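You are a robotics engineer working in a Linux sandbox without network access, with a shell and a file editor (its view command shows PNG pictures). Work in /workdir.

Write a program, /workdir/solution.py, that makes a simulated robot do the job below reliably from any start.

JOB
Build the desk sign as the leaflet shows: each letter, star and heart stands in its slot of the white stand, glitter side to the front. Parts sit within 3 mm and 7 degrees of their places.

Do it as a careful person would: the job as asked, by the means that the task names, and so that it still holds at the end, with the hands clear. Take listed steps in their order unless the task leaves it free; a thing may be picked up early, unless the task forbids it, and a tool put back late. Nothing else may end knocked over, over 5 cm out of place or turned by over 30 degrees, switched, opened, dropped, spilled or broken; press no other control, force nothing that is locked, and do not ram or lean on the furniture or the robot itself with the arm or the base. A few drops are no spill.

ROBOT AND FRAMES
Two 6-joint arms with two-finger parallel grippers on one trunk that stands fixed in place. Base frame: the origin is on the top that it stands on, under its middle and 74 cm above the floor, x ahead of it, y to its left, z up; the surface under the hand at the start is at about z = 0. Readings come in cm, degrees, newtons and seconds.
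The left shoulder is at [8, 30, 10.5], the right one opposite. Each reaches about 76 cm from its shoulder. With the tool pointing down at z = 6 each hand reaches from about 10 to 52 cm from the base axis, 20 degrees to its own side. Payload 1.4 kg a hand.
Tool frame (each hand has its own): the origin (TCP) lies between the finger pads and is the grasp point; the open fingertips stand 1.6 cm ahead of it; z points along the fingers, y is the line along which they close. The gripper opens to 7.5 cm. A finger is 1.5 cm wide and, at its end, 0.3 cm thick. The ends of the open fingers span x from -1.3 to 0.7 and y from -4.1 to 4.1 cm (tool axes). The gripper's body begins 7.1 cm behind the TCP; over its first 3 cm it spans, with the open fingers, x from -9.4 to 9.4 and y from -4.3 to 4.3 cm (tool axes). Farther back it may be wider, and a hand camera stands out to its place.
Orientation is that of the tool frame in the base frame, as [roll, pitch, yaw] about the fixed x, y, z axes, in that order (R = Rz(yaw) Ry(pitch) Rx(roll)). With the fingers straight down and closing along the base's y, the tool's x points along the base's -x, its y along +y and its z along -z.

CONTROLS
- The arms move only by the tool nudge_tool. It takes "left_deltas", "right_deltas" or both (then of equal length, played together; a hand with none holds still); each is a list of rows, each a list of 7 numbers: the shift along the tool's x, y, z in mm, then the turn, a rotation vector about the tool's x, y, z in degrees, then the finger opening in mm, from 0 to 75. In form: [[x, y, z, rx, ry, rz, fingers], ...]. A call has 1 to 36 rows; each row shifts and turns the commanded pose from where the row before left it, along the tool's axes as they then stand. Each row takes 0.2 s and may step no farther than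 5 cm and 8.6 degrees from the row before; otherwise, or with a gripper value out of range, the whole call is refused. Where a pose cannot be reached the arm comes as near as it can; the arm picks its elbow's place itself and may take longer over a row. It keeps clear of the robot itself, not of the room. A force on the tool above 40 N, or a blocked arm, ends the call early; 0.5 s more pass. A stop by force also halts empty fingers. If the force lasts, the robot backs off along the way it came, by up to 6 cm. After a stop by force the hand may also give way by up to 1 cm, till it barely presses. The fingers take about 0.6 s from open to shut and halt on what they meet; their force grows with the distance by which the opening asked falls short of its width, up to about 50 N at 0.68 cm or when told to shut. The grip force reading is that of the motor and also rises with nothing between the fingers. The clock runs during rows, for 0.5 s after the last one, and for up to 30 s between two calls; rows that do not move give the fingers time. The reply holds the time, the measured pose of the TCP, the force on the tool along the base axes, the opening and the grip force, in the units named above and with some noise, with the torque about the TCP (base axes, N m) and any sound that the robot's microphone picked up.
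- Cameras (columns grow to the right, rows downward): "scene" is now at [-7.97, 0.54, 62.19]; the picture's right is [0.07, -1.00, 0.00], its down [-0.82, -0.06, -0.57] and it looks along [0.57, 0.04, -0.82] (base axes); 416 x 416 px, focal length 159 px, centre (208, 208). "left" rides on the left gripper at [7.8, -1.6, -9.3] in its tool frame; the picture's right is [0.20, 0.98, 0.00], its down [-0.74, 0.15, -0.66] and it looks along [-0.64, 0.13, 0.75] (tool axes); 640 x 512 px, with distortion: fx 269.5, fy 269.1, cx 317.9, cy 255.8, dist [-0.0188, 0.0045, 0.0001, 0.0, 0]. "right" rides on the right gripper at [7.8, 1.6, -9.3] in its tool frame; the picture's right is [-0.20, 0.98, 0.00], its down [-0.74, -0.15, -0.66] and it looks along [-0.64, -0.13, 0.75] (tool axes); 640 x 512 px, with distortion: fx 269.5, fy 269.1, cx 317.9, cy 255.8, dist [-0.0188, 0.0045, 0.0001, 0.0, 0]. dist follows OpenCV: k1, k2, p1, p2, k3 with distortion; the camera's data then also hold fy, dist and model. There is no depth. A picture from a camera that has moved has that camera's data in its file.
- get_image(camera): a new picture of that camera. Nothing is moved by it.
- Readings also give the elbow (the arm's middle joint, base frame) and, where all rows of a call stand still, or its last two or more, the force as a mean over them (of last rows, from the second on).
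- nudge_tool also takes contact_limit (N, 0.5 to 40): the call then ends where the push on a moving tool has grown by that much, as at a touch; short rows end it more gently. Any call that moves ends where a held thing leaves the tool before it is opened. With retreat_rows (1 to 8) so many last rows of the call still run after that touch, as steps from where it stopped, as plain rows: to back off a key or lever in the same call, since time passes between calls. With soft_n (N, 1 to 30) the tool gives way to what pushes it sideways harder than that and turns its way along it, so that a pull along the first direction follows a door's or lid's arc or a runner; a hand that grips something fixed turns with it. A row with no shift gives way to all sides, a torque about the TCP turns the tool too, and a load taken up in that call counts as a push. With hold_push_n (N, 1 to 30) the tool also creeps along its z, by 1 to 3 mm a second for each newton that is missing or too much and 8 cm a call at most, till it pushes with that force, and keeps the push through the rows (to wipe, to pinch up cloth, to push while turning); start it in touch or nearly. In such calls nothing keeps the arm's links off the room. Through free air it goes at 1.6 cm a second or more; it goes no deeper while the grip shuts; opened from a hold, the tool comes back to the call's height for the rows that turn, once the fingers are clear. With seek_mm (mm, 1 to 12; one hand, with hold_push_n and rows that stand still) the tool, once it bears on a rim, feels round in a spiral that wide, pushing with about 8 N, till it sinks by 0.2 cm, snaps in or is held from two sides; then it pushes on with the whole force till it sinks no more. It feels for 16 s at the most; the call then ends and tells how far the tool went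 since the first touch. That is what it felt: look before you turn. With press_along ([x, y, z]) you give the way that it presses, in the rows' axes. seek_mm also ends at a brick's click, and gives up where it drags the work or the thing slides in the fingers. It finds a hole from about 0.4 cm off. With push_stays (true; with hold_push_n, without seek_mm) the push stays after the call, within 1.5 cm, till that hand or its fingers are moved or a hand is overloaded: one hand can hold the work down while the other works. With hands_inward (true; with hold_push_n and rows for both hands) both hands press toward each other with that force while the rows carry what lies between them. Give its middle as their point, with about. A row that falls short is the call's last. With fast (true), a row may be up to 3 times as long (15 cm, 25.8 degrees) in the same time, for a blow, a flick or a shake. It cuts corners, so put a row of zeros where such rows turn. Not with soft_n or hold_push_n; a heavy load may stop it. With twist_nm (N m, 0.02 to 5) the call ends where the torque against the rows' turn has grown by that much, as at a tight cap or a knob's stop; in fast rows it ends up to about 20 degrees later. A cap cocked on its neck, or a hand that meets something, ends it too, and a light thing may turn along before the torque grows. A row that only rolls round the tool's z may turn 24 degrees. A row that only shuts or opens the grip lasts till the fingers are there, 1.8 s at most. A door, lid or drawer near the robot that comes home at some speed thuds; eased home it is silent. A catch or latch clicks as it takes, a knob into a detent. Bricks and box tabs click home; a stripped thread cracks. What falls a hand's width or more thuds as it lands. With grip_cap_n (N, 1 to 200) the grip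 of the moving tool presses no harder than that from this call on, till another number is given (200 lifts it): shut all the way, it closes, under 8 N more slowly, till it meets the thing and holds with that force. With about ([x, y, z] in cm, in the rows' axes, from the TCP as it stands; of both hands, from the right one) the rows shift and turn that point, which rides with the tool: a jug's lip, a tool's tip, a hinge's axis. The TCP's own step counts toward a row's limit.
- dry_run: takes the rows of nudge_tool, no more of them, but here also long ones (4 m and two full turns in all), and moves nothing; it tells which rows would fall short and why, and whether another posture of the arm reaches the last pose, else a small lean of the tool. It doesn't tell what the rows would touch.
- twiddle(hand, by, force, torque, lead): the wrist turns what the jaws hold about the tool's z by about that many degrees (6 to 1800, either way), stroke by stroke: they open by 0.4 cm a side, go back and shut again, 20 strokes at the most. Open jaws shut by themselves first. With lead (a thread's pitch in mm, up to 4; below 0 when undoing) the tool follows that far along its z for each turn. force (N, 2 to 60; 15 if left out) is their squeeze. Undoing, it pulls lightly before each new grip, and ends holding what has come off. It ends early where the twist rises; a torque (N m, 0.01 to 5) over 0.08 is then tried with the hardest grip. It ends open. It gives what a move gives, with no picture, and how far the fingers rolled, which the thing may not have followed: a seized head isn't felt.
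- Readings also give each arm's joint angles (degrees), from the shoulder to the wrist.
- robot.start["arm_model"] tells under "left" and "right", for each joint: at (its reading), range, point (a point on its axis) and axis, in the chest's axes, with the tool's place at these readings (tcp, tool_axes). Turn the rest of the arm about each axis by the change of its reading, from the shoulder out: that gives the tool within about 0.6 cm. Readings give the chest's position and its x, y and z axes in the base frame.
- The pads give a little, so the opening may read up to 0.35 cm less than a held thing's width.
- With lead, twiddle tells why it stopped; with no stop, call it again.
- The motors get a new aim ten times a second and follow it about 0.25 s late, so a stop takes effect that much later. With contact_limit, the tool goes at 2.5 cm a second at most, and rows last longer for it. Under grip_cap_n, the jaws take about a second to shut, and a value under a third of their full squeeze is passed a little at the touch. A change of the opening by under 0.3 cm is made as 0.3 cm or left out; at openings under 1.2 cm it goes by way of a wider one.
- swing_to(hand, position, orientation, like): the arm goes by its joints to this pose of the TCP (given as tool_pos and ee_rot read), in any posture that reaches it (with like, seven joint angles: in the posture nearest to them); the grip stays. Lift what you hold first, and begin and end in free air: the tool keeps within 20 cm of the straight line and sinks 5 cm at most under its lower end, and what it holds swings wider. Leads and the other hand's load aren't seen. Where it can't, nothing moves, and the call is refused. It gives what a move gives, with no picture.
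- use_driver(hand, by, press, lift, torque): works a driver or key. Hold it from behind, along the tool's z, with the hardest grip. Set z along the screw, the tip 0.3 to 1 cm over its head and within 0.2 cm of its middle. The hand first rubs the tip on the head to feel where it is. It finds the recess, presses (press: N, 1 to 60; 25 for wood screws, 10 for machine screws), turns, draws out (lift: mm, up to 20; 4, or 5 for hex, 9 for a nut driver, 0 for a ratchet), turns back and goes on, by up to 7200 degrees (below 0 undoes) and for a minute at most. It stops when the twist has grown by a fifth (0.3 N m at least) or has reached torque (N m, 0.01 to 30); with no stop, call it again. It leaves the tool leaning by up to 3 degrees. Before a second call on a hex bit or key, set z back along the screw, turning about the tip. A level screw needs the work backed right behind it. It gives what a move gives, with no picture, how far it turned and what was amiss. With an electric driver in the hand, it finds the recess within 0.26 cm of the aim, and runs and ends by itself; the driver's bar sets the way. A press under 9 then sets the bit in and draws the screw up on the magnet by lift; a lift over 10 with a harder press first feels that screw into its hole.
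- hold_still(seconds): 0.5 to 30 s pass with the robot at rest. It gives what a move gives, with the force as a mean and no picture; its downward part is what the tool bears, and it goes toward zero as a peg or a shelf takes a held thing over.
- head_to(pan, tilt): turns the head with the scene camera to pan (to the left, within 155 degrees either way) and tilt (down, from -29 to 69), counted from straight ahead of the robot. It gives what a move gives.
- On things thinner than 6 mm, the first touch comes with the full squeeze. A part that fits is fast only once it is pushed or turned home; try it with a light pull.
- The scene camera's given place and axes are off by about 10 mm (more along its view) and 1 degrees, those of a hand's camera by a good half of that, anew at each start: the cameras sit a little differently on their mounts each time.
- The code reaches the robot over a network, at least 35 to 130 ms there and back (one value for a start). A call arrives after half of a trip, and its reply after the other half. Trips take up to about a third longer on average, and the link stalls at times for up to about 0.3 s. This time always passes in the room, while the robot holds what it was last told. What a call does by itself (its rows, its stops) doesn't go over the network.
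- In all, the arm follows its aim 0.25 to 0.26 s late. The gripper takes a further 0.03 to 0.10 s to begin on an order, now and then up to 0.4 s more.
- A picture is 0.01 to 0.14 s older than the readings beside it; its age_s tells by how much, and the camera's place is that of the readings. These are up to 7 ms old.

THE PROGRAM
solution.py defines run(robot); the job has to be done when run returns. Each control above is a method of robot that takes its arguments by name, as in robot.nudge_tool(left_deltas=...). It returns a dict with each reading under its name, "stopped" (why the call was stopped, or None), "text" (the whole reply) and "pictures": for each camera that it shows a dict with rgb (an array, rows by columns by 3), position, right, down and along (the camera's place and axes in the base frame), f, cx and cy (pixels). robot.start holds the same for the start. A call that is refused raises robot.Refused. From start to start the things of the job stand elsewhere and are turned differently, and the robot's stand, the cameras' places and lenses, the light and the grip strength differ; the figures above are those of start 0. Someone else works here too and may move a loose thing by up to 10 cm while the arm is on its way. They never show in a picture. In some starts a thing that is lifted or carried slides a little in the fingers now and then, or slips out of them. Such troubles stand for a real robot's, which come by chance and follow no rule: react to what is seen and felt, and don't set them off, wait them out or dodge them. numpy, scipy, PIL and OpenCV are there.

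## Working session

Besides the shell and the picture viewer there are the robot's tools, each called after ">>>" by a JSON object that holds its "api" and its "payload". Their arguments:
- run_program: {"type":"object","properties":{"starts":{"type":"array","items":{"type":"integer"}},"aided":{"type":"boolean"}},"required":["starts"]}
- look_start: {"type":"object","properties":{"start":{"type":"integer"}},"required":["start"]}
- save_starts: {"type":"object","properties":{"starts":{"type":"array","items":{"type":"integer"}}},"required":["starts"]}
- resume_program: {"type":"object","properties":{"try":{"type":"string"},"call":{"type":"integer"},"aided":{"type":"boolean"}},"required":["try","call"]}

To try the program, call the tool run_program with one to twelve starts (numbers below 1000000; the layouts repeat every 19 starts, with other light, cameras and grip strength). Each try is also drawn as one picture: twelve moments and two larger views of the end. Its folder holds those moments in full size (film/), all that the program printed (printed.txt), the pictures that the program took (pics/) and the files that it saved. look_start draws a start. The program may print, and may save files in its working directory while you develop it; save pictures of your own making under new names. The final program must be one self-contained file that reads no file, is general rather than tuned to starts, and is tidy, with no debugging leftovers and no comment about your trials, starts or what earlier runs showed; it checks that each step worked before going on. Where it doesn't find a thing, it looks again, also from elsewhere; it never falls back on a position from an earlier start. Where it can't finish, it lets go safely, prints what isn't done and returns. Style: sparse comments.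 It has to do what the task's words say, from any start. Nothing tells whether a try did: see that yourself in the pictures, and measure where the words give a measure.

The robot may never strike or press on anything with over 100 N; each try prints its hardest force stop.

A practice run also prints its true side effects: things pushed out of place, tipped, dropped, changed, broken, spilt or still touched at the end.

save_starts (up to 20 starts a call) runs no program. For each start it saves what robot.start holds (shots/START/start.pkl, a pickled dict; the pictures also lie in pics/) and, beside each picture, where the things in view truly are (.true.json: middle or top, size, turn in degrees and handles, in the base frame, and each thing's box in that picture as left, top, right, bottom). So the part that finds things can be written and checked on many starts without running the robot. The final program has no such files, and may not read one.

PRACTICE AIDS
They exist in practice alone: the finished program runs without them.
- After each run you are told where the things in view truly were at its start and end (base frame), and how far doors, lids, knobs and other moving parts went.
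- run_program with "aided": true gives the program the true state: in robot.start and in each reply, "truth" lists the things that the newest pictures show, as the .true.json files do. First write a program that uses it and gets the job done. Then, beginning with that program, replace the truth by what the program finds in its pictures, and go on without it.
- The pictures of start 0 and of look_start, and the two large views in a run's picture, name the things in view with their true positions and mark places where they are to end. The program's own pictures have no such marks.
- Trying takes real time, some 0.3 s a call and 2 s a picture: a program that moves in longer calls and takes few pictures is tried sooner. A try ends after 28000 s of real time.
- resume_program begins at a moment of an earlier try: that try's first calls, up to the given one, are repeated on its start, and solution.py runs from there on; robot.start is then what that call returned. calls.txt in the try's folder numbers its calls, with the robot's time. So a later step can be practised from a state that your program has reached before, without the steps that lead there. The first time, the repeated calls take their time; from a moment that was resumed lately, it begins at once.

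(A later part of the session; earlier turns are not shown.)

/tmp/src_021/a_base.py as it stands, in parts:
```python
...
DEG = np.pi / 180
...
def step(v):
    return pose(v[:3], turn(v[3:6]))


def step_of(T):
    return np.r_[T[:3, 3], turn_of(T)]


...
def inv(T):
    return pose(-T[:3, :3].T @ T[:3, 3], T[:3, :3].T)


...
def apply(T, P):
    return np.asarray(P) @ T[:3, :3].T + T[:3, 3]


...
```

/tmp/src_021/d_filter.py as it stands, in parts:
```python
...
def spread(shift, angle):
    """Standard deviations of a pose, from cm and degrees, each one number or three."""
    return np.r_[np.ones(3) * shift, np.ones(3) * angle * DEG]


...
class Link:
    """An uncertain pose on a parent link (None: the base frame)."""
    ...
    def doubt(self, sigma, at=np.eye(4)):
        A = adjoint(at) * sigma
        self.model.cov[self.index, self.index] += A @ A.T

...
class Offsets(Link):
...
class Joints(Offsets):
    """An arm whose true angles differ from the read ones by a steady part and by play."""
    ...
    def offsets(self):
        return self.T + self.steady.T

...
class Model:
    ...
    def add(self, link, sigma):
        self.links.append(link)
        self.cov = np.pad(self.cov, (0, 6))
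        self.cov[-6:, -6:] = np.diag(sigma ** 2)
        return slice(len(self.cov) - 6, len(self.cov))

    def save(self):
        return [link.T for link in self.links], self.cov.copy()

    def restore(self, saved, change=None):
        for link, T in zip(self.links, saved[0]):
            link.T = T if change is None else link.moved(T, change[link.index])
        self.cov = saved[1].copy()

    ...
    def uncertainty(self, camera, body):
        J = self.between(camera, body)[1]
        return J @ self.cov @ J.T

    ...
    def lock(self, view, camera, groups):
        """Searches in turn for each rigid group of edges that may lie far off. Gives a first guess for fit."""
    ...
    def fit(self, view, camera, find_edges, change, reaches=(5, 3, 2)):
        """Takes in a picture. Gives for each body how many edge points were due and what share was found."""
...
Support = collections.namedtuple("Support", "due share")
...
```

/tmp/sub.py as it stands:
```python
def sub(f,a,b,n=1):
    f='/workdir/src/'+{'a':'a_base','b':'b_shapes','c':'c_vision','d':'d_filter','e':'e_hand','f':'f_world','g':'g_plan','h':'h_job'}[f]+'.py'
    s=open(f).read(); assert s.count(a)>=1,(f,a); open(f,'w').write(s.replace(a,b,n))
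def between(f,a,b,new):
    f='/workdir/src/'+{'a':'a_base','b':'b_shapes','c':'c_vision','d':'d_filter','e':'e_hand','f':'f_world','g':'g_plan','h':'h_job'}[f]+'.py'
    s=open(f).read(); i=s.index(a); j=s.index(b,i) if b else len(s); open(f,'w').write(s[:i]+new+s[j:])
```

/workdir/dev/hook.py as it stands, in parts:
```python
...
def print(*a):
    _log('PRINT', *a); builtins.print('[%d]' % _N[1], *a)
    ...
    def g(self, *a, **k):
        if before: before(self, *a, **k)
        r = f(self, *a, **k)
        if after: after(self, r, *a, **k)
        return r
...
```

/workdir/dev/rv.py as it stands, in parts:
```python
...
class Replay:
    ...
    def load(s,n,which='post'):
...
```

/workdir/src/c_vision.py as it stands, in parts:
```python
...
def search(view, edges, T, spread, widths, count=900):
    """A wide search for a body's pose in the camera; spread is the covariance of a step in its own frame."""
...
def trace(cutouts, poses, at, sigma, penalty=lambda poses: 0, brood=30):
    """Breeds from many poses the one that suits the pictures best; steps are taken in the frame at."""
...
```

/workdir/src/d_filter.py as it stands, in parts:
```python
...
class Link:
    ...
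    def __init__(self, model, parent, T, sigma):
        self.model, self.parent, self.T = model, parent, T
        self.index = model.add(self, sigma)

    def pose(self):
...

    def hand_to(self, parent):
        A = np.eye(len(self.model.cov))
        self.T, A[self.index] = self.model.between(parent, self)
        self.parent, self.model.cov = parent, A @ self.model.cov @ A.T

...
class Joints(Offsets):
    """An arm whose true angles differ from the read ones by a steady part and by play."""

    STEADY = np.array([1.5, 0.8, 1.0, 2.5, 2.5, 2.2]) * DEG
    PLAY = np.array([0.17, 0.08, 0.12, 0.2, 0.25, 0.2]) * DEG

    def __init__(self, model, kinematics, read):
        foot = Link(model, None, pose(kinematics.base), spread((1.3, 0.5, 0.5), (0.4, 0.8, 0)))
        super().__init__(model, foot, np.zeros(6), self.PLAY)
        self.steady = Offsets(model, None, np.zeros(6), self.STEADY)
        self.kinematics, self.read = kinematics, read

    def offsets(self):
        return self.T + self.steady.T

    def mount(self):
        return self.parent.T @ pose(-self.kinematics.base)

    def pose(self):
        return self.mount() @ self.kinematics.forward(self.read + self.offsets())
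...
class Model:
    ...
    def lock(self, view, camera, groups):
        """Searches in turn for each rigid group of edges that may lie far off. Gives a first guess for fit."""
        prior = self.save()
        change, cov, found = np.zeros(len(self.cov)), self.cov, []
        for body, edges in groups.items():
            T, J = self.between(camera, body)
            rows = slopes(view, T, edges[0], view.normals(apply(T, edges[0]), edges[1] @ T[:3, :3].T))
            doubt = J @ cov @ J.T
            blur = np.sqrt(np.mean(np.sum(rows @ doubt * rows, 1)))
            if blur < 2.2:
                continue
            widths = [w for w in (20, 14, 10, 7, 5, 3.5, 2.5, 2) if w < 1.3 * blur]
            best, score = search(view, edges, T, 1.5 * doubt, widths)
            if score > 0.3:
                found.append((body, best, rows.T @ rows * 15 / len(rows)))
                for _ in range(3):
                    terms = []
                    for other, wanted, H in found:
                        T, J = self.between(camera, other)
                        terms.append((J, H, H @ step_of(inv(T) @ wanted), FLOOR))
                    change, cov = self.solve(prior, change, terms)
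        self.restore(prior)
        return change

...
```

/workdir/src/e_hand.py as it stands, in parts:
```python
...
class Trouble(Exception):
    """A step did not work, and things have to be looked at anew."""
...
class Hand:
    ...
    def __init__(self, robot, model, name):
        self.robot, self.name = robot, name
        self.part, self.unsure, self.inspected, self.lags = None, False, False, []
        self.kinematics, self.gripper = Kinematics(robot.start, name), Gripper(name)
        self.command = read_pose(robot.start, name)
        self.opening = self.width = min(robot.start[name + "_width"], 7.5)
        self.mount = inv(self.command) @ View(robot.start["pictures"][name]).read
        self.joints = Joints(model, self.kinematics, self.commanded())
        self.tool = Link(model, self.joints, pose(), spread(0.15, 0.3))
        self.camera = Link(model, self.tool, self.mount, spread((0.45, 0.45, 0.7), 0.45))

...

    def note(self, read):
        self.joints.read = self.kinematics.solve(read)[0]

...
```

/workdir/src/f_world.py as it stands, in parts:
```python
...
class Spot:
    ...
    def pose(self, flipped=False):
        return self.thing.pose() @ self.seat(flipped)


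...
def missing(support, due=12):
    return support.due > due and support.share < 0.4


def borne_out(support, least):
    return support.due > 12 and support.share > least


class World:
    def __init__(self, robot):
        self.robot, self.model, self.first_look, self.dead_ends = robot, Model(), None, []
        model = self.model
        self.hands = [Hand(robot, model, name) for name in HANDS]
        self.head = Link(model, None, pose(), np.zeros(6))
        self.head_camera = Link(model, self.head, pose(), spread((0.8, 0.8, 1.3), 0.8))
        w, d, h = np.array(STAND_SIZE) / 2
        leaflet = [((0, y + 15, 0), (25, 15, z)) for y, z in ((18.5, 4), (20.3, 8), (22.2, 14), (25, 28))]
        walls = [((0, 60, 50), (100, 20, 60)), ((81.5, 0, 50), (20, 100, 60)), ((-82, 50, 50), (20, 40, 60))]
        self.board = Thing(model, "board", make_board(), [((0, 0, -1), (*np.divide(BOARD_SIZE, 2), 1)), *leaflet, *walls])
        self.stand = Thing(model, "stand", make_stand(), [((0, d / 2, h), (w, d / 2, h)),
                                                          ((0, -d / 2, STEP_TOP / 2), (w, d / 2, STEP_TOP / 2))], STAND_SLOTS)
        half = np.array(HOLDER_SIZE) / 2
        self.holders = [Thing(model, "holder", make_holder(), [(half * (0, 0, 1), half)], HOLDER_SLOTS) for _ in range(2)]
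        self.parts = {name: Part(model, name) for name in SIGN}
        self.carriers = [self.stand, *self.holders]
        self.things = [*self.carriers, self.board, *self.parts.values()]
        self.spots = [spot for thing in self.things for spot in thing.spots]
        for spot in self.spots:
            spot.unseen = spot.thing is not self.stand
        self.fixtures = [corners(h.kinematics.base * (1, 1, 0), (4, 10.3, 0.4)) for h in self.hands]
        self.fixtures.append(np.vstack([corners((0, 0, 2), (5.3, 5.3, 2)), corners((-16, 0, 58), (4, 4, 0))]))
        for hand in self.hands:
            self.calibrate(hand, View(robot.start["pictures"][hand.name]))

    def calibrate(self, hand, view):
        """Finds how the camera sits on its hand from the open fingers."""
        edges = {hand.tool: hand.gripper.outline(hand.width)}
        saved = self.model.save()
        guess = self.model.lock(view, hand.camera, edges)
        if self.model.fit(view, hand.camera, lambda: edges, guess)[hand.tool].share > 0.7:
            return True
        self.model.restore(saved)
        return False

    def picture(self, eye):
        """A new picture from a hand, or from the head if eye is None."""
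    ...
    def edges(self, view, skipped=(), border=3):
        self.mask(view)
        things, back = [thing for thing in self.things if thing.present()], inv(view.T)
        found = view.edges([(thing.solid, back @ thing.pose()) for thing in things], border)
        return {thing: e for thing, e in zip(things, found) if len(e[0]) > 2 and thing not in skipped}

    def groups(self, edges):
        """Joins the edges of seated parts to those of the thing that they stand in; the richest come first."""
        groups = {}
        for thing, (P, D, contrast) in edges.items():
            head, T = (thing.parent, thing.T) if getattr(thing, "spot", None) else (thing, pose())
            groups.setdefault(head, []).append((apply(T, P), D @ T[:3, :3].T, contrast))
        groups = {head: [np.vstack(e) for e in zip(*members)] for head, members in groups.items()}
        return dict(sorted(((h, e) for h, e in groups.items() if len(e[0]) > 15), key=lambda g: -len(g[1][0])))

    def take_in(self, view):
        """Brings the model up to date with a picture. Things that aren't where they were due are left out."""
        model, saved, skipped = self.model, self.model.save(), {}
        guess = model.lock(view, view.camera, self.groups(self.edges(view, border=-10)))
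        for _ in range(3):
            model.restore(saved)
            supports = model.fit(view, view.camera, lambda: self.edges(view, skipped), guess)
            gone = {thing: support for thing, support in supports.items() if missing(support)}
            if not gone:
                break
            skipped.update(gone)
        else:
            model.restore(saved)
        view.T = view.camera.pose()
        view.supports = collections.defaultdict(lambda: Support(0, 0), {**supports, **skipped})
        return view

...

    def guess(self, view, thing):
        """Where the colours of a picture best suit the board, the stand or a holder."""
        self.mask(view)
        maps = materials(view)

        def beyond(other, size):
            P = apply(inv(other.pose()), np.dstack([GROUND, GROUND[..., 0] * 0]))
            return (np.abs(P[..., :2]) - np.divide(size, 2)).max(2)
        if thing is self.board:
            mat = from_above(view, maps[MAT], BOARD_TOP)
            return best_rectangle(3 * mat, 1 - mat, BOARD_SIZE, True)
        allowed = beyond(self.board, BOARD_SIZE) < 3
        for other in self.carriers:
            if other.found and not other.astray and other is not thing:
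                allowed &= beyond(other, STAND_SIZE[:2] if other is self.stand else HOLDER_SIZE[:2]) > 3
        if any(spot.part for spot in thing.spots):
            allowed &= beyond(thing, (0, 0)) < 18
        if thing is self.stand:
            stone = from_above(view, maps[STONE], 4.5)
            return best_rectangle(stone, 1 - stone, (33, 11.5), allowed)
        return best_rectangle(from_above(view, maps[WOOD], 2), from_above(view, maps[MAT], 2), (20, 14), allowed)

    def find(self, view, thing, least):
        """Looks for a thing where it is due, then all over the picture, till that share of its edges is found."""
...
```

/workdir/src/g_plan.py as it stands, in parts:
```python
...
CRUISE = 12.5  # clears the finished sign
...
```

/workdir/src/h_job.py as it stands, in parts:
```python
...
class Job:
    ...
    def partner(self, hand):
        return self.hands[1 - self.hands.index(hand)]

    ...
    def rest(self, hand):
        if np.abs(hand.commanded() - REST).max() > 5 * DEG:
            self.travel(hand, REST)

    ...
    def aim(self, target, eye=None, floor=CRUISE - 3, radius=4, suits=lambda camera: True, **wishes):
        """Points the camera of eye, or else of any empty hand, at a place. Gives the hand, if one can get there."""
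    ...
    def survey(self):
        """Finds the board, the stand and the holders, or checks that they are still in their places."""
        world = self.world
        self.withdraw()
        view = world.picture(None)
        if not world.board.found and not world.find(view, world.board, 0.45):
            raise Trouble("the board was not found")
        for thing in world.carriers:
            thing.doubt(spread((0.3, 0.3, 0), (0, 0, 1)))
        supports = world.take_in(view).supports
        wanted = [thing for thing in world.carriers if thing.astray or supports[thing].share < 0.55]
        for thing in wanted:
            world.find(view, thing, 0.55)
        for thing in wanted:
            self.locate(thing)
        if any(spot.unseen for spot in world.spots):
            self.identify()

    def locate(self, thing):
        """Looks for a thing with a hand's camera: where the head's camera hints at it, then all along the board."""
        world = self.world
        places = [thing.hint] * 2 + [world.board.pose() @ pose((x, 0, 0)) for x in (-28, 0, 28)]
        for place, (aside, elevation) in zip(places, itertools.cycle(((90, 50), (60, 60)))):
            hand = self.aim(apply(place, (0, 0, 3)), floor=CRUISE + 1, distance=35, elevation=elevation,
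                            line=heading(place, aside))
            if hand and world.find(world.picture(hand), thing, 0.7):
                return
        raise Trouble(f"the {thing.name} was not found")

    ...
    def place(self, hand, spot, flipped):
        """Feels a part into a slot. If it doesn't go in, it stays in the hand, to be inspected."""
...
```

View /workdir/z.png

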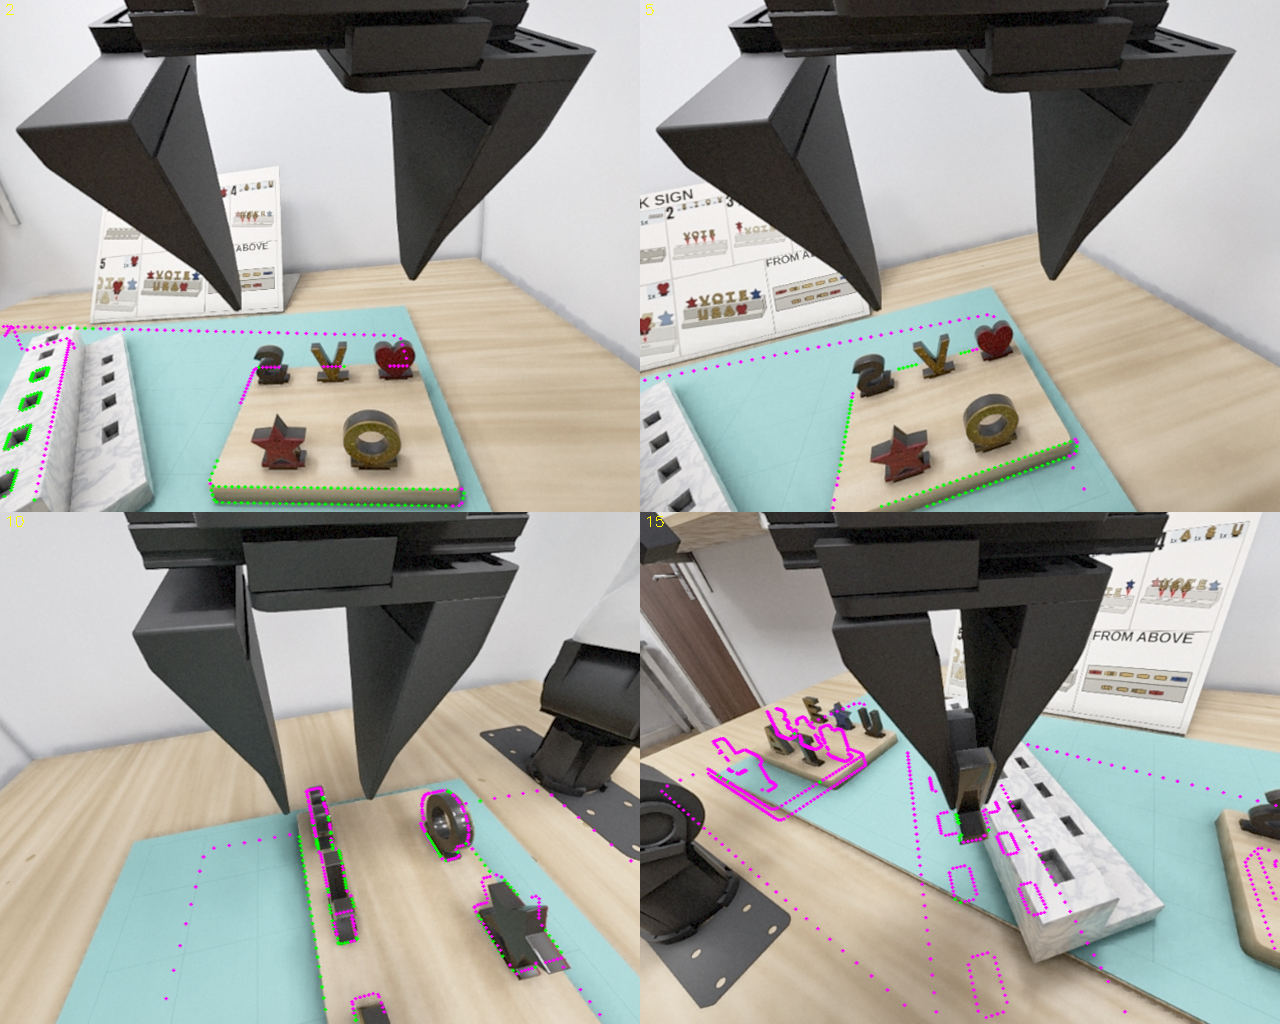

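```bash
cd /workdir/runs; for d in 02[136]_start*; do echo -n "$d: "; echo "views $(grep -c ' v[0-9]' $d/log.txt) !boa $(grep -c '!boa' $d/log.txt) !sta $(grep -c '!sta' $d/log.txt) !hol $(grep -c '!hol' $d/log.txt)"; done; grep -h '!boa' 026_start1[23][0-8]/log.txt 026_start129/log.txt | cut -c1-110 | head -20
```

```text
021_start120: views 133 !boa 0 !sta 1 !hol 0
021_start121: views 165 !boa 0 !sta 0 !hol 0
021_start122: views 493 !boa 0 !sta 2 !hol 1
021_start123: views 184 !boa 0 !sta 1 !hol 0
021_start124: views 126 !boa 0 !sta 0 !hol 0
021_start125: views 132 !boa 0 !sta 0 !hol 2
021_start126: views 176 !boa 0 !sta 0 !hol 5
021_start127: views 151 !boa 0 !sta 0 !hol 0
023_start106: views 148 !boa 0 !sta 0 !hol 0
023_start110: views 123 !boa 0 !sta 0 !hol 1
023_start121: views 200 !boa 0 !sta 1 !hol 0
023_start122: views 290 !boa 0 !sta 1 !hol 0
026_start128: views 135 !boa 0 !sta 0 !hol 0
026_start129: views 135 !boa 0 !sta 0 !hol 0
026_start130: views 176 !boa 0 !sta 0 !hol 0
026_start131: views 120 !boa 0 !sta 0 !hol 0
026_start132: views 146 !boa 0 !sta 2 !hol 0
026_start133: views 117 !boa 0 !sta 0 !hol 0
026_start134: views 156 !boa 0 !sta 0 !hol 1
026_start135: views 133 !boa 0 !sta 0 !hol 0
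026_start136: views 117 !boa 0 !sta 0 !hol 0
026_start137: views 160 !boa 0 !sta 0 !hol 0
026_start138: views 156 !boa 0 !sta 1 !hol 0
026_start139: views 965 !boa 120 !sta 114 !hol 191
```

```bash
cd /workdir; cat src/g_plan.py | head -200; cat dev/lib.py; cat dev/sub.py
```

```text
# ---------------------------------------------------------------- planning

REST = np.array([0, -40, 112, 45, 0, 0]) * DEG
LEAN_COSTS = {20: 0, 25: 0.03, 15: 0.05, 30: 0.1, 10: 0.15, 35: 0.2, 5: 0.3, 40: 0.35, 0: 0.45, -5: 0.6, -10: 0.7,
              -20: 0.9, -30: 1.2}
GRIP_HEIGHT = 3.7
CRUISE = 12.5  # clears the finished sign
Grip = collections.namedtuple("Grip", "T width cost")  # T is the tool's pose on the part


def grasp(side, lean, height=GRIP_HEIGHT):
    """The tool's pose on a part's faces; its camera looks along the part's x for side 0, the other way for 1."""
    return tool_at((0, 0, height), side * np.pi, lean * DEG) @ pose(-PAD)


def pinches(name):
    """Frames between opposite edges of a part that the fingers can close on (along y).

    With each come its width, its cost, and whether the fingers can get there from -x and from +x.
    """
    rim = np.vstack([np.linspace(a, b, 25) for loop in (TAB, part_loops(name)[0])
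                     for a, b in zip(loop, np.roll(loop, -1, 0))])
    for angle in np.arange(0, 180, 15) * DEG:
        across, along = (rim @ turn((0, 0, angle))[:2, :2]).T
        for middle in np.arange(along.min() + 0.3, along.max() - 0.3, 0.3):
            under, near = (np.abs(along - middle) < reach for reach in (0.35, 1.25))
            low, high = across[near].min(), across[near].max()
            touched = [along[under & (np.abs(across - end) < 0.04)] for end in (low, high)]
            if all(map(len, touched)) and high - low < 5.9:
                T = UPRIGHT @ planar(0, 0, 0, angle) @ planar((low + high) / 2, middle, 0, np.pi / 2)
                wider = along[(across < low - 0.04) | (across > high + 0.04)]
                yield (T, high - low, sum(0.3 for patch in touched if np.ptp(patch) < 0.25),
                       ((wider > middle).all(), (wider < middle).all()))


@functools.cache
def grips_on(name):
    """The grips in which a part can be set into a slot, and all others."""
    upright = [Grip(grasp(side, lean, height), THICKNESS, cost + extra) for lean, cost in LEAN_COSTS.items()
               for side in (0, 1) for height, extra in ((GRIP_HEIGHT, 0), (4.4, 0.1))]
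    others = [Grip(grasp(side, lean, height) @ pose(-0.7 * INWARD), THICKNESS, cost) for lean in range(50, 330, 15)
              for side in (0, 1) for height, cost in ((0.7, 0.1), (3.4, 0.3))]
    for (T, width, cost, is_open), face, side in itertools.product(pinches(name), (0, 1), (0, 1)):
        T = T @ pose(R=turn((face * np.pi, 0, 0)))
        for lean in (-20, -5, 10, 25, 40):
            tool = tool_at((0, 0, 0), side * np.pi, lean * DEG) @ pose((0.05, 0, -1.15))
            tool = lifted(tool, -0.45 - apply(tool, Gripper.TIP[:3])[:, 2].min())
            others.append(Grip(T @ tool, width, 0.2 + cost + abs(lean - 10) / 80))
        for lean in (60, 80, 100, 120, 140, 160) if is_open[side] else ():
            others.append(Grip(T @ tool_at((0, 0, 0), side * np.pi, lean * DEG) @ pose((0.1, 0, -0.9)), width, 0.7 + cost))
    return upright, others


def standoff(part, T, way):
    """How far back along way the fingers clear a part that they would hold with the tool at T."""
    return 0.55 + (apply(part.pose(), part.points) @ way).max() - (apply(T, Gripper.TIP) @ way).min()


class Space:
    """What a hand has to keep clear of just now."""

    def __init__(self, world, hand, width=None, ignored=(), alone=False):
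        self.hand = hand
        boxes = [(pose((0, 0, -5)), (200, 200, 5)), (pose((0, 0, 30)), (3.5, 3.5, 40)), (pose(), (5.3, 5.3, 4))]
        boxes += boxes_of(thing for thing in world.things if thing is not hand.part and thing not in ignored)
        boxes += [(spot.pose() @ pose(ANY_PART[0]), ANY_PART[1]) for spot in world.spots if spot.unseen and spot.thing.found]
        self.boxes = Boxes(boxes)
        self.own = hand.gripper.spheres(round(max(hand.width, hand.opening) if width is None else width, 1))
        if hand.part and hand.part not in ignored:
            centre, half = hand.part.boxes[0]
            grid = np.array(list(itertools.product(np.linspace(-1, 1, 5), (-1, 1), np.linspace(-1, 1, 6))))
            self.own = np.vstack([self.own, np.c_[apply(hand.part.T, centre + grid * half), np.zeros(len(grid))]])
        other, = (h for h in world.hands if h is not hand)
        T, arm = other.skeleton(REST if alone else other.joints.read)
        S = other.gripper.spheres(round(other.width, 1))
        self.others = np.vstack([arm, moved_spheres(T, np.vstack([S[:25], S[25::7] + (0, 0, 0, 0.8)]))])
        self.others[:, 3] += 1
        self.feet = np.array([(*h.kinematics.base, 7.5) for h in world.hands])

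    def gap(self, q):
        T, arm = self.hand.skeleton(q)
        own = moved_spheres(T, self.own)
        S = np.vstack([own, arm])
        return min((self.boxes.gaps(S[:, :3]) - S[:, 3]).min(), sphere_gap(S, self.others),
                   sphere_gap(own, np.vstack([self.feet, arm[:3]])))

    def lowest(self, q):
        own = moved_spheres(self.hand.forward(q), self.own)
        return (own[:, 2] - own[:, 3]).min()

    def sees(self, camera, target, radius):
        """Whether nothing hides a ball of that radius."""
        P = np.linspace(camera, target + radius * unit(camera - target), 25)
        return self.boxes.gaps(P).min() > 0.3 and sphere_gap(np.c_[P, np.zeros(len(P))], self.others) > -1

    def raised(self, q, height):
        """The posture with the fingertips that much higher, tilted only as far as need be."""
        k = self.hand.kinematics
        T, _, axes = k.chain(q)
        for tilt in range(0, 70, 4):
            higher, spare = k.solve(pose(T[:3, 3] + (0, 0, height), turn(-tilt * DEG * axes[1]) @ T[:3, :3]))
            if spare > 3 * DEG:
                return higher
        return q

    def follow(self, postures):
        """Rows along straight legs in joint space, slow near things; None if they come too near."""
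        ends = [(self.hand.forward(q)[:3, 3], self.gap(q)) for q in (postures[0], postures[-1])]
        path, gap = [], ends[0][1]
        for a, b in zip(postures, postures[1:]):
            fine, i = [a, *self.hand.line(a, b, 0.25)], 0
            while i < len(fine) - 1:
                i = min(i + int(np.clip(gap * 3, 2, 12)), len(fine) - 1)
                gap, at = self.gap(fine[i]), self.hand.forward(fine[i])[:3, 3]
                if gap < min(2, *(max(g - 0.25, 0.8 * g) - 0.1 + 0.12 * max(0, np.linalg.norm(at - p) - 4) for p, g in ends)):
                    return None
                if not self.hand.kinematics.reaches(fine[i]):
                    return None
                path.append(fine[i])
        return path

    def paths(self, goal):
        start, rng = self.hand.commanded(), np.random.default_rng(0)
        heights = (0, 3, 6, 9, 13)
        ups = [{h: self.raised(q, h) if h else q for h in heights} for q in (start, goal)]
        far = np.linalg.norm((self.hand.forward(goal) - self.hand.forward(start))[:2, 3]) > 7
        costs = [{h: h + 3 * far * max(0, CRUISE - self.lowest(q)) for h, q in up.items()} for up in ups]
        pairs = sorted(itertools.product(heights, heights), key=lambda pair: costs[0][pair[0]] + costs[1][pair[1]])
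        span = self.hand.kinematics.span
        for attempt in range(400):
            h0, h1 = pairs[attempt % len(pairs)]
            out, down = [ups[0][h] for h in heights if h <= h0], [ups[1][h] for h in heights[::-1] if h <= h1]
            between = []
            if attempt >= len(pairs):
                share = rng.uniform(0, 1, 6) * (1, 0, 0, 0, 1, 1) + rng.uniform(0, 1) * np.array([0, 1, 1, 1, 0, 0])
                via = out[-1] + share * (down[0] - out[-1])
                via += (rng.normal(size=6) * (12, 10, 10, 12, 12, 12) - (0, 12, 0, 0, 0, 0)) * DEG
                between = [np.clip(via, span[:, 0] + 5 * DEG, span[:, 1] - 5 * DEG)]
            path = self.follow(out + between + down)
            if path:
                yield path


def sphere_gap(A, B):
    squares = np.sum(A[:, :3] ** 2, 1)[:, None] + np.sum(B[:, :3] ** 2, 1) - 2 * A[:, :3] @ B[:, :3].T
    return (np.sqrt(np.maximum(squares, 0)) - A[:, 3:] - B[:, 3]).min()


def viewpoints(hands, target, variety, line=None, elevation=45, distance=24, unlike=()):
    """Postures in which a camera looks at a point, the best first: along a line either way, and unlike other views."""
    options, used, rng = [], [unit(target - view.T[:3, 3]) for view in unlike], np.random.default_rng(variety)
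    for hand, a, e, d in itertools.product(hands, np.arange(0, 360, 15), (25, 35, 45, 55, 65), (16, 20, 24, 29, 35, 43)):
        ray = turn((0, 0, a * DEG)) @ (np.cos(e * DEG), 0, -np.sin(e * DEG))
        T = tool_at(target - d * ray, a * DEG, (74 - e) * DEG) @ pose(-hand.camera.T[:3, 3])
        q, spare = hand.solve(T)
        if spare > 5 * DEG:
            cost = abs(e - elevation) / 25 + 3 * abs(np.log(d / distance)) + 0.1 * np.abs(q - hand.commanded()).sum()
            if line is None:
                cost += sum(4 * max(0, ray @ other - 0.5) for other in used)
            else:
                cost += 3 - 3 * (ray @ line) ** 2 / (ray[0] ** 2 + ray[1] ** 2 + (ray[2] * line[2]) ** 2)
                cost += sum(15 * max(0, ray @ other - 0.88) for other in used)
            options.append((cost + rng.uniform(0, min(0.2 * variety, 1)), hand, q, target - d * ray))
    for _, hand, q, camera in sorted(options, key=lambda option: option[0]):
        yield hand, q, camera


class Router:
    """Finds the grips, and the slots to regrip in, by which a part can get to its place."""

    def __init__(self, world, part, setbacks):
        self.world, self.part, self.setbacks = world, part, setbacks
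        self.spaces = {hand: Space(world, hand, 2.2, [part], alone=True) for hand in world.hands}
        self.goal = world.stand.spots[SIGN.index(part.name)]
        self.free = [spot for spot in world.spots if spot.thing.found and not spot.unseen and spot.part in (None, part)]
        self.grips = list(itertools.product(world.hands, (0, 1), LEAN_COSTS))
        self.costs = {}

    def cost_at(self, hand, T):
        q, spare = hand.solve(T)
        spare = min(spare, hand.solve(lifted(T, 3.2))[1], hand.solve(lifted(T, 5.4))[1] + 2 * DEG) / DEG if spare > 0 else 0
        gap = self.spaces[hand].gap(q) if spare > 3 else 0
        return 0.15 * max(0, 9 - spare) + 2 * max(0, 0.8 - gap) if gap > 0.25 else np.inf

    def cost(self, spot, flipped, grip):
        hand, side, lean = grip
        key = spot, hand, side ^ flipped, lean
        if key not in self.costs:
            self.costs[key] = self.cost_at(hand, spot.pose() @ grasp(side ^ flipped, lean))
        return self.costs[key]

    def onward(self, state, depth):
        """The cost of the best way on from a (spot, flipped) with that many moves at most, and its first grip."""
        if state == (self.goal, 0):
            return 0, None
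        if (state, depth) not in self.costs:
            best = np.inf, None
            stops = [(self.goal, 0)] if depth == 1 else list(itertools.product(self.free, (0, 1)))
import pickle,sys,glob,time,os
import numpy as np
np.set_printoptions(linewidth=200,suppress=True,precision=2)
for _f in sorted(glob.glob('/workdir/src/[a-y]_*.py')): exec(compile(open(_f).read(),_f,'exec'))
def rpose(r,h): return pose(r[h+'_tool_pos'],Rotation.from_euler('xyz',r[h+'_ee_rot'],degrees=True).as_matrix())
def overlay(view,bodies,sc=1.5,gamma=.7,crop=None,flip=True,col=(0,255,0)):
    im=(255*(view.rgb/255)**gamma).astype(np.uint8);x0=y0=0
    if crop: x0,y0,x1,y1=crop;im=im[y0:y1,x0:x1]
    im=cv2.resize(im,None,fx=sc,fy=sc,interpolation=cv2.INTER_CUBIC)
    for (s,T),(P,D,c) in zip(bodies,view.edges(bodies)):
        for u in view.pixels(apply(T,P)): cv2.circle(im,tuple(np.round(((u-(x0,y0)+.5)*sc-.5)*16).astype(int)),12,col,-1,cv2.LINE_AA,4)
    return (im[::-1,::-1,::-1] if flip else im[...,::-1]).copy()
def sheet(ims,cols,name='/workdir/z.png'):
    H=max(i.shape[0] for i in ims);W=max(i.shape[1] for i in ims)
    ims=[cv2.copyMakeBorder(i,0,H-i.shape[0],0,W-i.shape[1],0) for i in ims]
    while len(ims)%cols: ims.append(ims[0]*0)
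    cv2.imwrite(name,np.vstack([np.hstack(ims[r:r+cols]) for r in range(0,len(ims),cols)]))
def adj(T):
    R=T[:3,:3];p=T[:3,3];S=np.array([[0,-p[2],p[1]],[p[2],0,-p[0]],[-p[1],p[0],0]])
    return np.block([[R,S@R],[np.zeros((3,3)),R]])
def rigid_fit(view,edges,T,reaches=(6,4,3,2,2),prior=None):
    P,D,c=edges
    for reach in reaches:
        u,n,w=view.match(apply(T,P),D@T[:3,:3].T,c,reach)
        for it in range(4):
            Q=apply(T,P);r=np.sum((u-view.pixels(Q))*n,1)
            g=np.c_[n,-np.sum(n*Q[:,:2],1)/Q[:,2]]*view.f/Q[:,2:]@T[:3,:3]
            J=np.c_[g,np.cross(P,g)];W=w/(1+(r/(reach/5))**2)**2
            H=J.T@(J*W[:,None])+(np.eye(6)*1e-3 if prior is None else prior);T=T@step(np.linalg.solve(H,J.T@(W*r)))
    return T,H,r,w
def sub(f,a,b,n=1):
    f='/workdir/src/'+{'a':'a_base','b':'b_shapes','c':'c_vision','d':'d_filter','e':'e_hand','f':'f_world','g':'g_plan','h':'h_job'}[f]+'.py'
    s=open(f).read(); assert s.count(a)>=1,(f,a); open(f,'w').write(s.replace(a,b,n))
def between(f,a,b,new):
    f='/workdir/src/'+{'a':'a_base','b':'b_shapes','c':'c_vision','d':'d_filter','e':'e_hand','f':'f_world','g':'g_plan','h':'h_job'}[f]+'.py'
    s=open(f).read(); i=s.index(a); j=s.index(b,i) if b else len(s); open(f,'w').write(s[:i]+new+s[j:])
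```

```bash
cd /workdir/runs; python - <<'E'
import re,glob,numpy as np
R=[]
for f in glob.glob('02[136]_start*/log.txt'):
    if '139' in f: continue
    for l in open(f):
        m=re.search(r'v(\d+) (left|right|scene).*boa:(\d+)/([\d.]+)',l)
        if m: R.append((int(m[3]),float(m[4]),m[2]=='scene'))
R=np.array(R)
for a,b in((4,6),(6,8),(8,10),(10,12),(12,16),(16,24),(24,99)):
    s=R[(R[:,0]>a)&(R[:,0]<=b)&(R[:,2]==0),1]
    print(a,b,len(s),np.percentile(s,[0,0.3,1,5,50]).round(2))
E
grep -h -A0 'v00[123] ' 026_start1[23][0-9]/log.txt | cut -c1-90 | head -50
```

```text
4 6 58 [0.79 0.8  0.82 0.88 1.  ]
6 8 262 [0.47 0.56 0.74 0.88 1.  ]
8 10 198 [0.5  0.57 0.64 0.9  1.  ]
10 12 244 [0.53 0.57 0.64 0.74 1.  ]
12 16 603 [0.51 0.55 0.7  0.82 1.  ]
16 24 1637 [0.67 0.75 0.79 0.93 1.  ]
24 99 494 [0.71 0.82 0.87 0.95 1.  ]
[10]   v001 left sta:255/1.00 hol:29/0.98 hol:31/1.00 boa:25/1.00 
--
[15]   v002 right sta:140/1.00 hol:27/0.95 boa:30/1.00 
--
[20]   v003 left sta:72/1.00 hol:56/1.00 boa:23/1.00 
--
[10]   v001 right sta:255/1.00 hol:47/0.97 hol:32/1.00 boa:42/1.00 
--
[15]   v002 left sta:54/1.00 hol:42/1.00 boa:23/1.00 
--
[20]   v003 right sta:55/1.00 hol:43/1.00 boa:23/1.00 
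--
[10]   v001 left sta:255/0.99 hol:24/1.00 hol:35/0.99 boa:22/1.00 
--
[15]   v002 right sta:54/1.00 hol:38/1.00 boa:21/1.00 
--
[20]   v003 left sta:29/1.00 hol:39/1.00 boa:20/1.00 
--
[10]   v001 left sta:252/1.00 hol:45/1.00 hol:19/1.00 boa:37/1.00 
--
[15]   v002 right sta:70/1.00 hol:53/1.00 boa:23/1.00 
--
[20]   v003 left sta:54/1.00 hol:44/1.00 boa:23/1.00 
--
[10]   v001 right sta:250/0.99 hol:46/0.99 hol:32/1.00 boa:47/0.99 
--
[15]   v002 left sta:78/1.00 hol:41/1.00 boa:23/1.00 
--
[20]   v003 right sta:54/1.00 hol:50/0.99 boa:23/1.00 
--
[10]   v001 left sta:256/1.00 hol:40/1.00 hol:51/0.97 boa:49/1.00 
--
[13]   v002 left sta:66/1.00 hol:55/1.00 boa:22/1.00 
--
[18]   v003 right sta:82/1.00 hol:55/1.00 boa:26/1.00 
--
[10]   v001 right sta:255/1.00 hol:63/0.67 boa:30/0.95 
--
[13]   v002 right sta:174/1.00 hol:57/0.97 boa:30/1.00 !hol:16/0.27 
--
[18]   v003 left hol:64/0.62 boa:22/0.80 
[18]   v003 left boa:22/0.82 
[18]   v003 left hol:52/0.99 boa:18/1.00 
[18]   v003 left hol:55/0.98 boa:18/0.95 
--
[10]   v001 left sta:254/1.00 hol:46/0.99 hol:24/0.99 boa:40/1.00 
--
[15]   v002 right sta:66/1.00 hol:50/1.00 boa:24/1.00 
--
[20]   v003 left sta:53/1.00 hol:46/0.99 boa:21/1.00 
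```

```bash
cd /workdir; rm -rf /tmp/src_026; cp -r src /tmp/src_026; cd dev; python - <<'E'
from sub import *
sub('d','''    PLAY = np.array([0.17, 0.08, 0.12, 0.2, 0.25, 0.2]) * DEG

    def __init__(self, model, kinematics, read):
        foot = Link(model, None, pose(kinematics.base), spread((1.3, 0.5, 0.5), (0.4, 0.8, 0)))
        super().__init__(model, foot, np.zeros(6), self.PLAY)
        self.steady = Offsets(model, None, np.zeros(6), self.STEADY)
        self.kinematics, self.read = kinematics, read
''','''    PLAY = np.array([0.17, 0.08, 0.12, 0.2, 0.25, 0.2]) * DEG

    def __init__(self, model, kinematics, read):
        foot = Link(model, None, pose(kinematics.base), spread((1.3, 0.5, 0.5), (0.4, 0.8, 0)))
        super().__init__(model, foot, np.zeros(6), self.PLAY)
        self.steady = Offsets(model, None, np.zeros(6), self.STEADY)
        self.kinematics, self.read = kinematics, read
''')
sub('d','''        self.index = model.add(self, sigma)
''','''        self.index, self.prior = model.add(self, sigma), (T, sigma)
''')
sub('d','''    def hand_to(self, parent):''','''    def forget(self):
        self.place(self.parent, *self.prior)

    def hand_to(self, parent):''')
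sub('d','''        for body, edges in groups.items():
            T, J = self.between(camera, body)''','''        for body, edges in groups:
            T, J = self.between(camera, body)''')
sub('e','''        self.part, self.unsure, self.inspected, self.lags = None, False, False, []
''','''        self.part, self.unsure, self.inspected, self.adrift, self.lags = None, False, False, True, []
''')
sub('e','''    def note(self, read):''','''    def forget(self):
        """Drops all that the pictures have told about the arm's errors."""
        for link in (self.joints.parent, self.joints.steady, self.joints, self.tool):
            link.forget()

    def note(self, read):''')
sub('f','''guess = self.model.lock(view, hand.camera, edges)''','''guess = self.model.lock(view, hand.camera, edges.items())''')
sub('f','''        groups = {head: [np.vstack(e) for e in zip(*members)] for head, members in groups.items()}
        return dict(sorted(((h, e) for h, e in groups.items() if len(e[0]) > 15), key=lambda g: -len(g[1][0])))
''','''        groups = [(head, [np.vstack(e) for e in zip(*members)]) for head, members in groups.items()]
        return sorted(((head, e) for head, e in groups if len(e[0]) > 15), key=lambda group: -len(group[1][0]))
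''')
between('f','    def take_in(self, view):','    def guess(self','''    def fit(self, view, groups):
        """Fits the model to a picture. Things that aren't where they were due are left out."""
        model, saved, skipped = self.model, self.model.save(), {}
        guess = model.lock(view, view.camera, groups)
        for _ in range(3):
            supports = model.fit(view, view.camera, lambda: self.edges(view, skipped), guess)
            gone = {thing: support for thing, support in supports.items() if missing(support)}
            if not gone:
                break
            skipped.update(gone)
            model.restore(saved)
        return collections.defaultdict(lambda: Support(0, 0), {**supports, **skipped})

    def take_in(self, view):
        """Brings the model up to date with a picture, unless the board's edges belie it."""
        model, saved, trials = self.model, self.model.save(), []
        groups = self.groups(self.edges(view, border=-10))
        lost = view.eye and np.trace(model.uncertainty(view.camera, self.board)[3:, 3:]) > (2 * DEG) ** 2
        for k in range(len(groups) if lost and groups else 1):  # rows of slots can fit one slot off
            model.restore(saved)
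            supports = self.fit(view, groups[k:] + groups[:k])
            trials.append((sum(np.sqrt(s.due) * (s.share - 0.8) for s in supports.values()), supports, model.save()))
        _, view.supports, best = max(trials, key=lambda trial: trial[0])
        view.belied = view.supports[self.board].due > 6 and view.supports[self.board].share < 0.3
        if view.belied:
            view.supports.clear()
        model.restore(saved if view.belied else best)
        view.T = view.camera.pose()
        return view

    def see(self, eye, carrier=None):
        """Takes in a new picture, and notes carriers that have left their places; the given one is needed now."""
        view = self.take_in(self.picture(eye))
        for thing in self.carriers:
            support = view.supports[thing]
            thing.astray = missing(support, 20 if thing is carrier else 60) or (thing.astray and not borne_out(support, 0.85))
        if eye and (view.belied or carrier and carrier.astray):
            eye.adrift = True
            raise Trouble(f"the {'board' if view.belied else carrier.name} isn't where it was")
        return view

''')
sub('h','''        if not world.board.found and not world.find(view, world.board, 0.45):''','''        if not world.find(view, world.board, 0.45):''')
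sub('h','''        for thing in wanted:
            self.locate(thing)
''','''        for hand in self.hands:
            if hand.adrift:
                hand.forget()
                self.rest(self.partner(hand))
                self.locate(world.stand, hand)
                hand.adrift = False
        for thing in wanted:
            self.locate(thing)
''')
sub('h','''    def locate(self, thing):''','''    def locate(self, thing, eye=None):''')
sub('h','''            hand = self.aim(apply(place, (0, 0, 3)), floor=CRUISE + 1, distance=35, elevation=elevation,
''','''            hand = self.aim(apply(place, (0, 0, 3)), eye, floor=CRUISE + 1, distance=35, elevation=elevation,
''')
E
cat > t139.py <<'E'
from rv import *
r=Replay('/workdir/runs/026_start139');w=r.w
v=r.load(1,'post');st=w.model.save()
v=r.load(2,'pre');
d=pickle.load(open(r.dir+'/v001.pkl','rb'));w.model.restore(d['post']['model'])
for t,f in zip(w.things,d['post']['found']): t.found=f
print(np.sqrt(np.trace(w.model.uncertainty(v.camera,w.board)[3:,3:]))/DEG)
s=w.model.save();g=w.groups(w.edges(v,border=-10))
for k in range(len(g)):
    w.model.restore(s);t=time.time();su=w.fit(v,g[k:]+g[:k]);print(g[k][0].name,[(t.name,int(x.due),round(x.share,2)) for t,x in su.items()],w.hands[1].joints.offsets()/DEG,round(time.time()-t,1))
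E
python t139.py
```

```text
4.789643484155513
stand [('stand', 85, np.float32(0.86)), ('board', 22, np.float32(0.07)), ('holder', 12, np.float32(0.29))] [ 0.5   0.68  0.8  -4.3   3.86 -1.86] 1.2
holder [('stand', 226, np.float32(1.0)), ('holder', 56, np.float32(0.98)), ('board', 28, np.float32(1.0))] [ 0.37 -0.11 -0.38 -1.84 -0.19  0.57] 0.7
board [('stand', 226, np.float32(1.0)), ('holder', 56, np.float32(0.98)), ('board', 28, np.float32(1.0))] [ 0.38 -0.11 -0.38 -1.84 -0.19  0.57] 1.0
```

```bash
cd /workdir/dev; cat > mc1.py <<'E'
from rv import *
import sys
rng=np.random.default_rng(int(sys.argv[1]));tot=np.zeros(4,int)
for d in sorted(glob.glob('/workdir/runs/026_start*'))[int(sys.argv[1])::2]:
    if '139' in d: continue
    r=Replay(d);w=r.w
    for n in (1,2,3):
        v=r.load(n,'post');good=w.model.save();h=v.eye;want=inv(h.camera.pose())@w.board.pose()
        for trial in range(4):
            w.model.restore(good)
            T=[l.T for l in (h.joints.parent,h.joints.steady)]
            h.forget()
            h.joints.parent.T=T[0]@step(rng.normal(size=6)*h.joints.parent.prior[1]*.9);h.joints.steady.T=T[1]+rng.normal(size=6)*Joints.STEADY*.9
            for t in w.carriers: t.doubt(spread((.5,.5,0),(0,0,1)));t.T=t.T@step(rng.normal(size=6)*spread((.3,.3,0),(0,0,.6)))
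            s=w.model.save()
            def ok(): e=step_of(inv(want)@inv(h.camera.pose())@w.board.pose());return np.linalg.norm(e[:3])<1 and np.linalg.norm(e[3:])<1.5*DEG
            w.fit(v,w.groups(w.edges(v,border=-10)));a=ok()
            w.model.restore(s);w.take_in(v);b=ok()
            tot+=(1,not a,not b and v.belied,not b and not v.belied)
            if not b: print(d[-3:],n,'belied' if v.belied else 'WRONG',[(t.name,int(x.due),round(float(x.share),2)) for t,x in v.supports.items()])
print('n, single bad, multi rejected, multi wrong',tot)
E
export OMP_NUM_THREADS=1 OPENBLAS_NUM_THREADS=1; (timeout 560 python mc1.py 0 > /tmp/mc0.txt 2>&1 &) ; timeout 560 python mc1.py 1 > /tmp/mc1.txt 2>&1; sleep 15; cat /tmp/mc0.txt /tmp/mc1.txt
```

```text
n, single bad, multi rejected, multi wrong [60  0  0  0]
```

```bash
sleep 45; cat /tmp/mc0.txt; pgrep -f mc1.py
```

```text
n, single bad, multi rejected, multi wrong [72  0  0  0]
```

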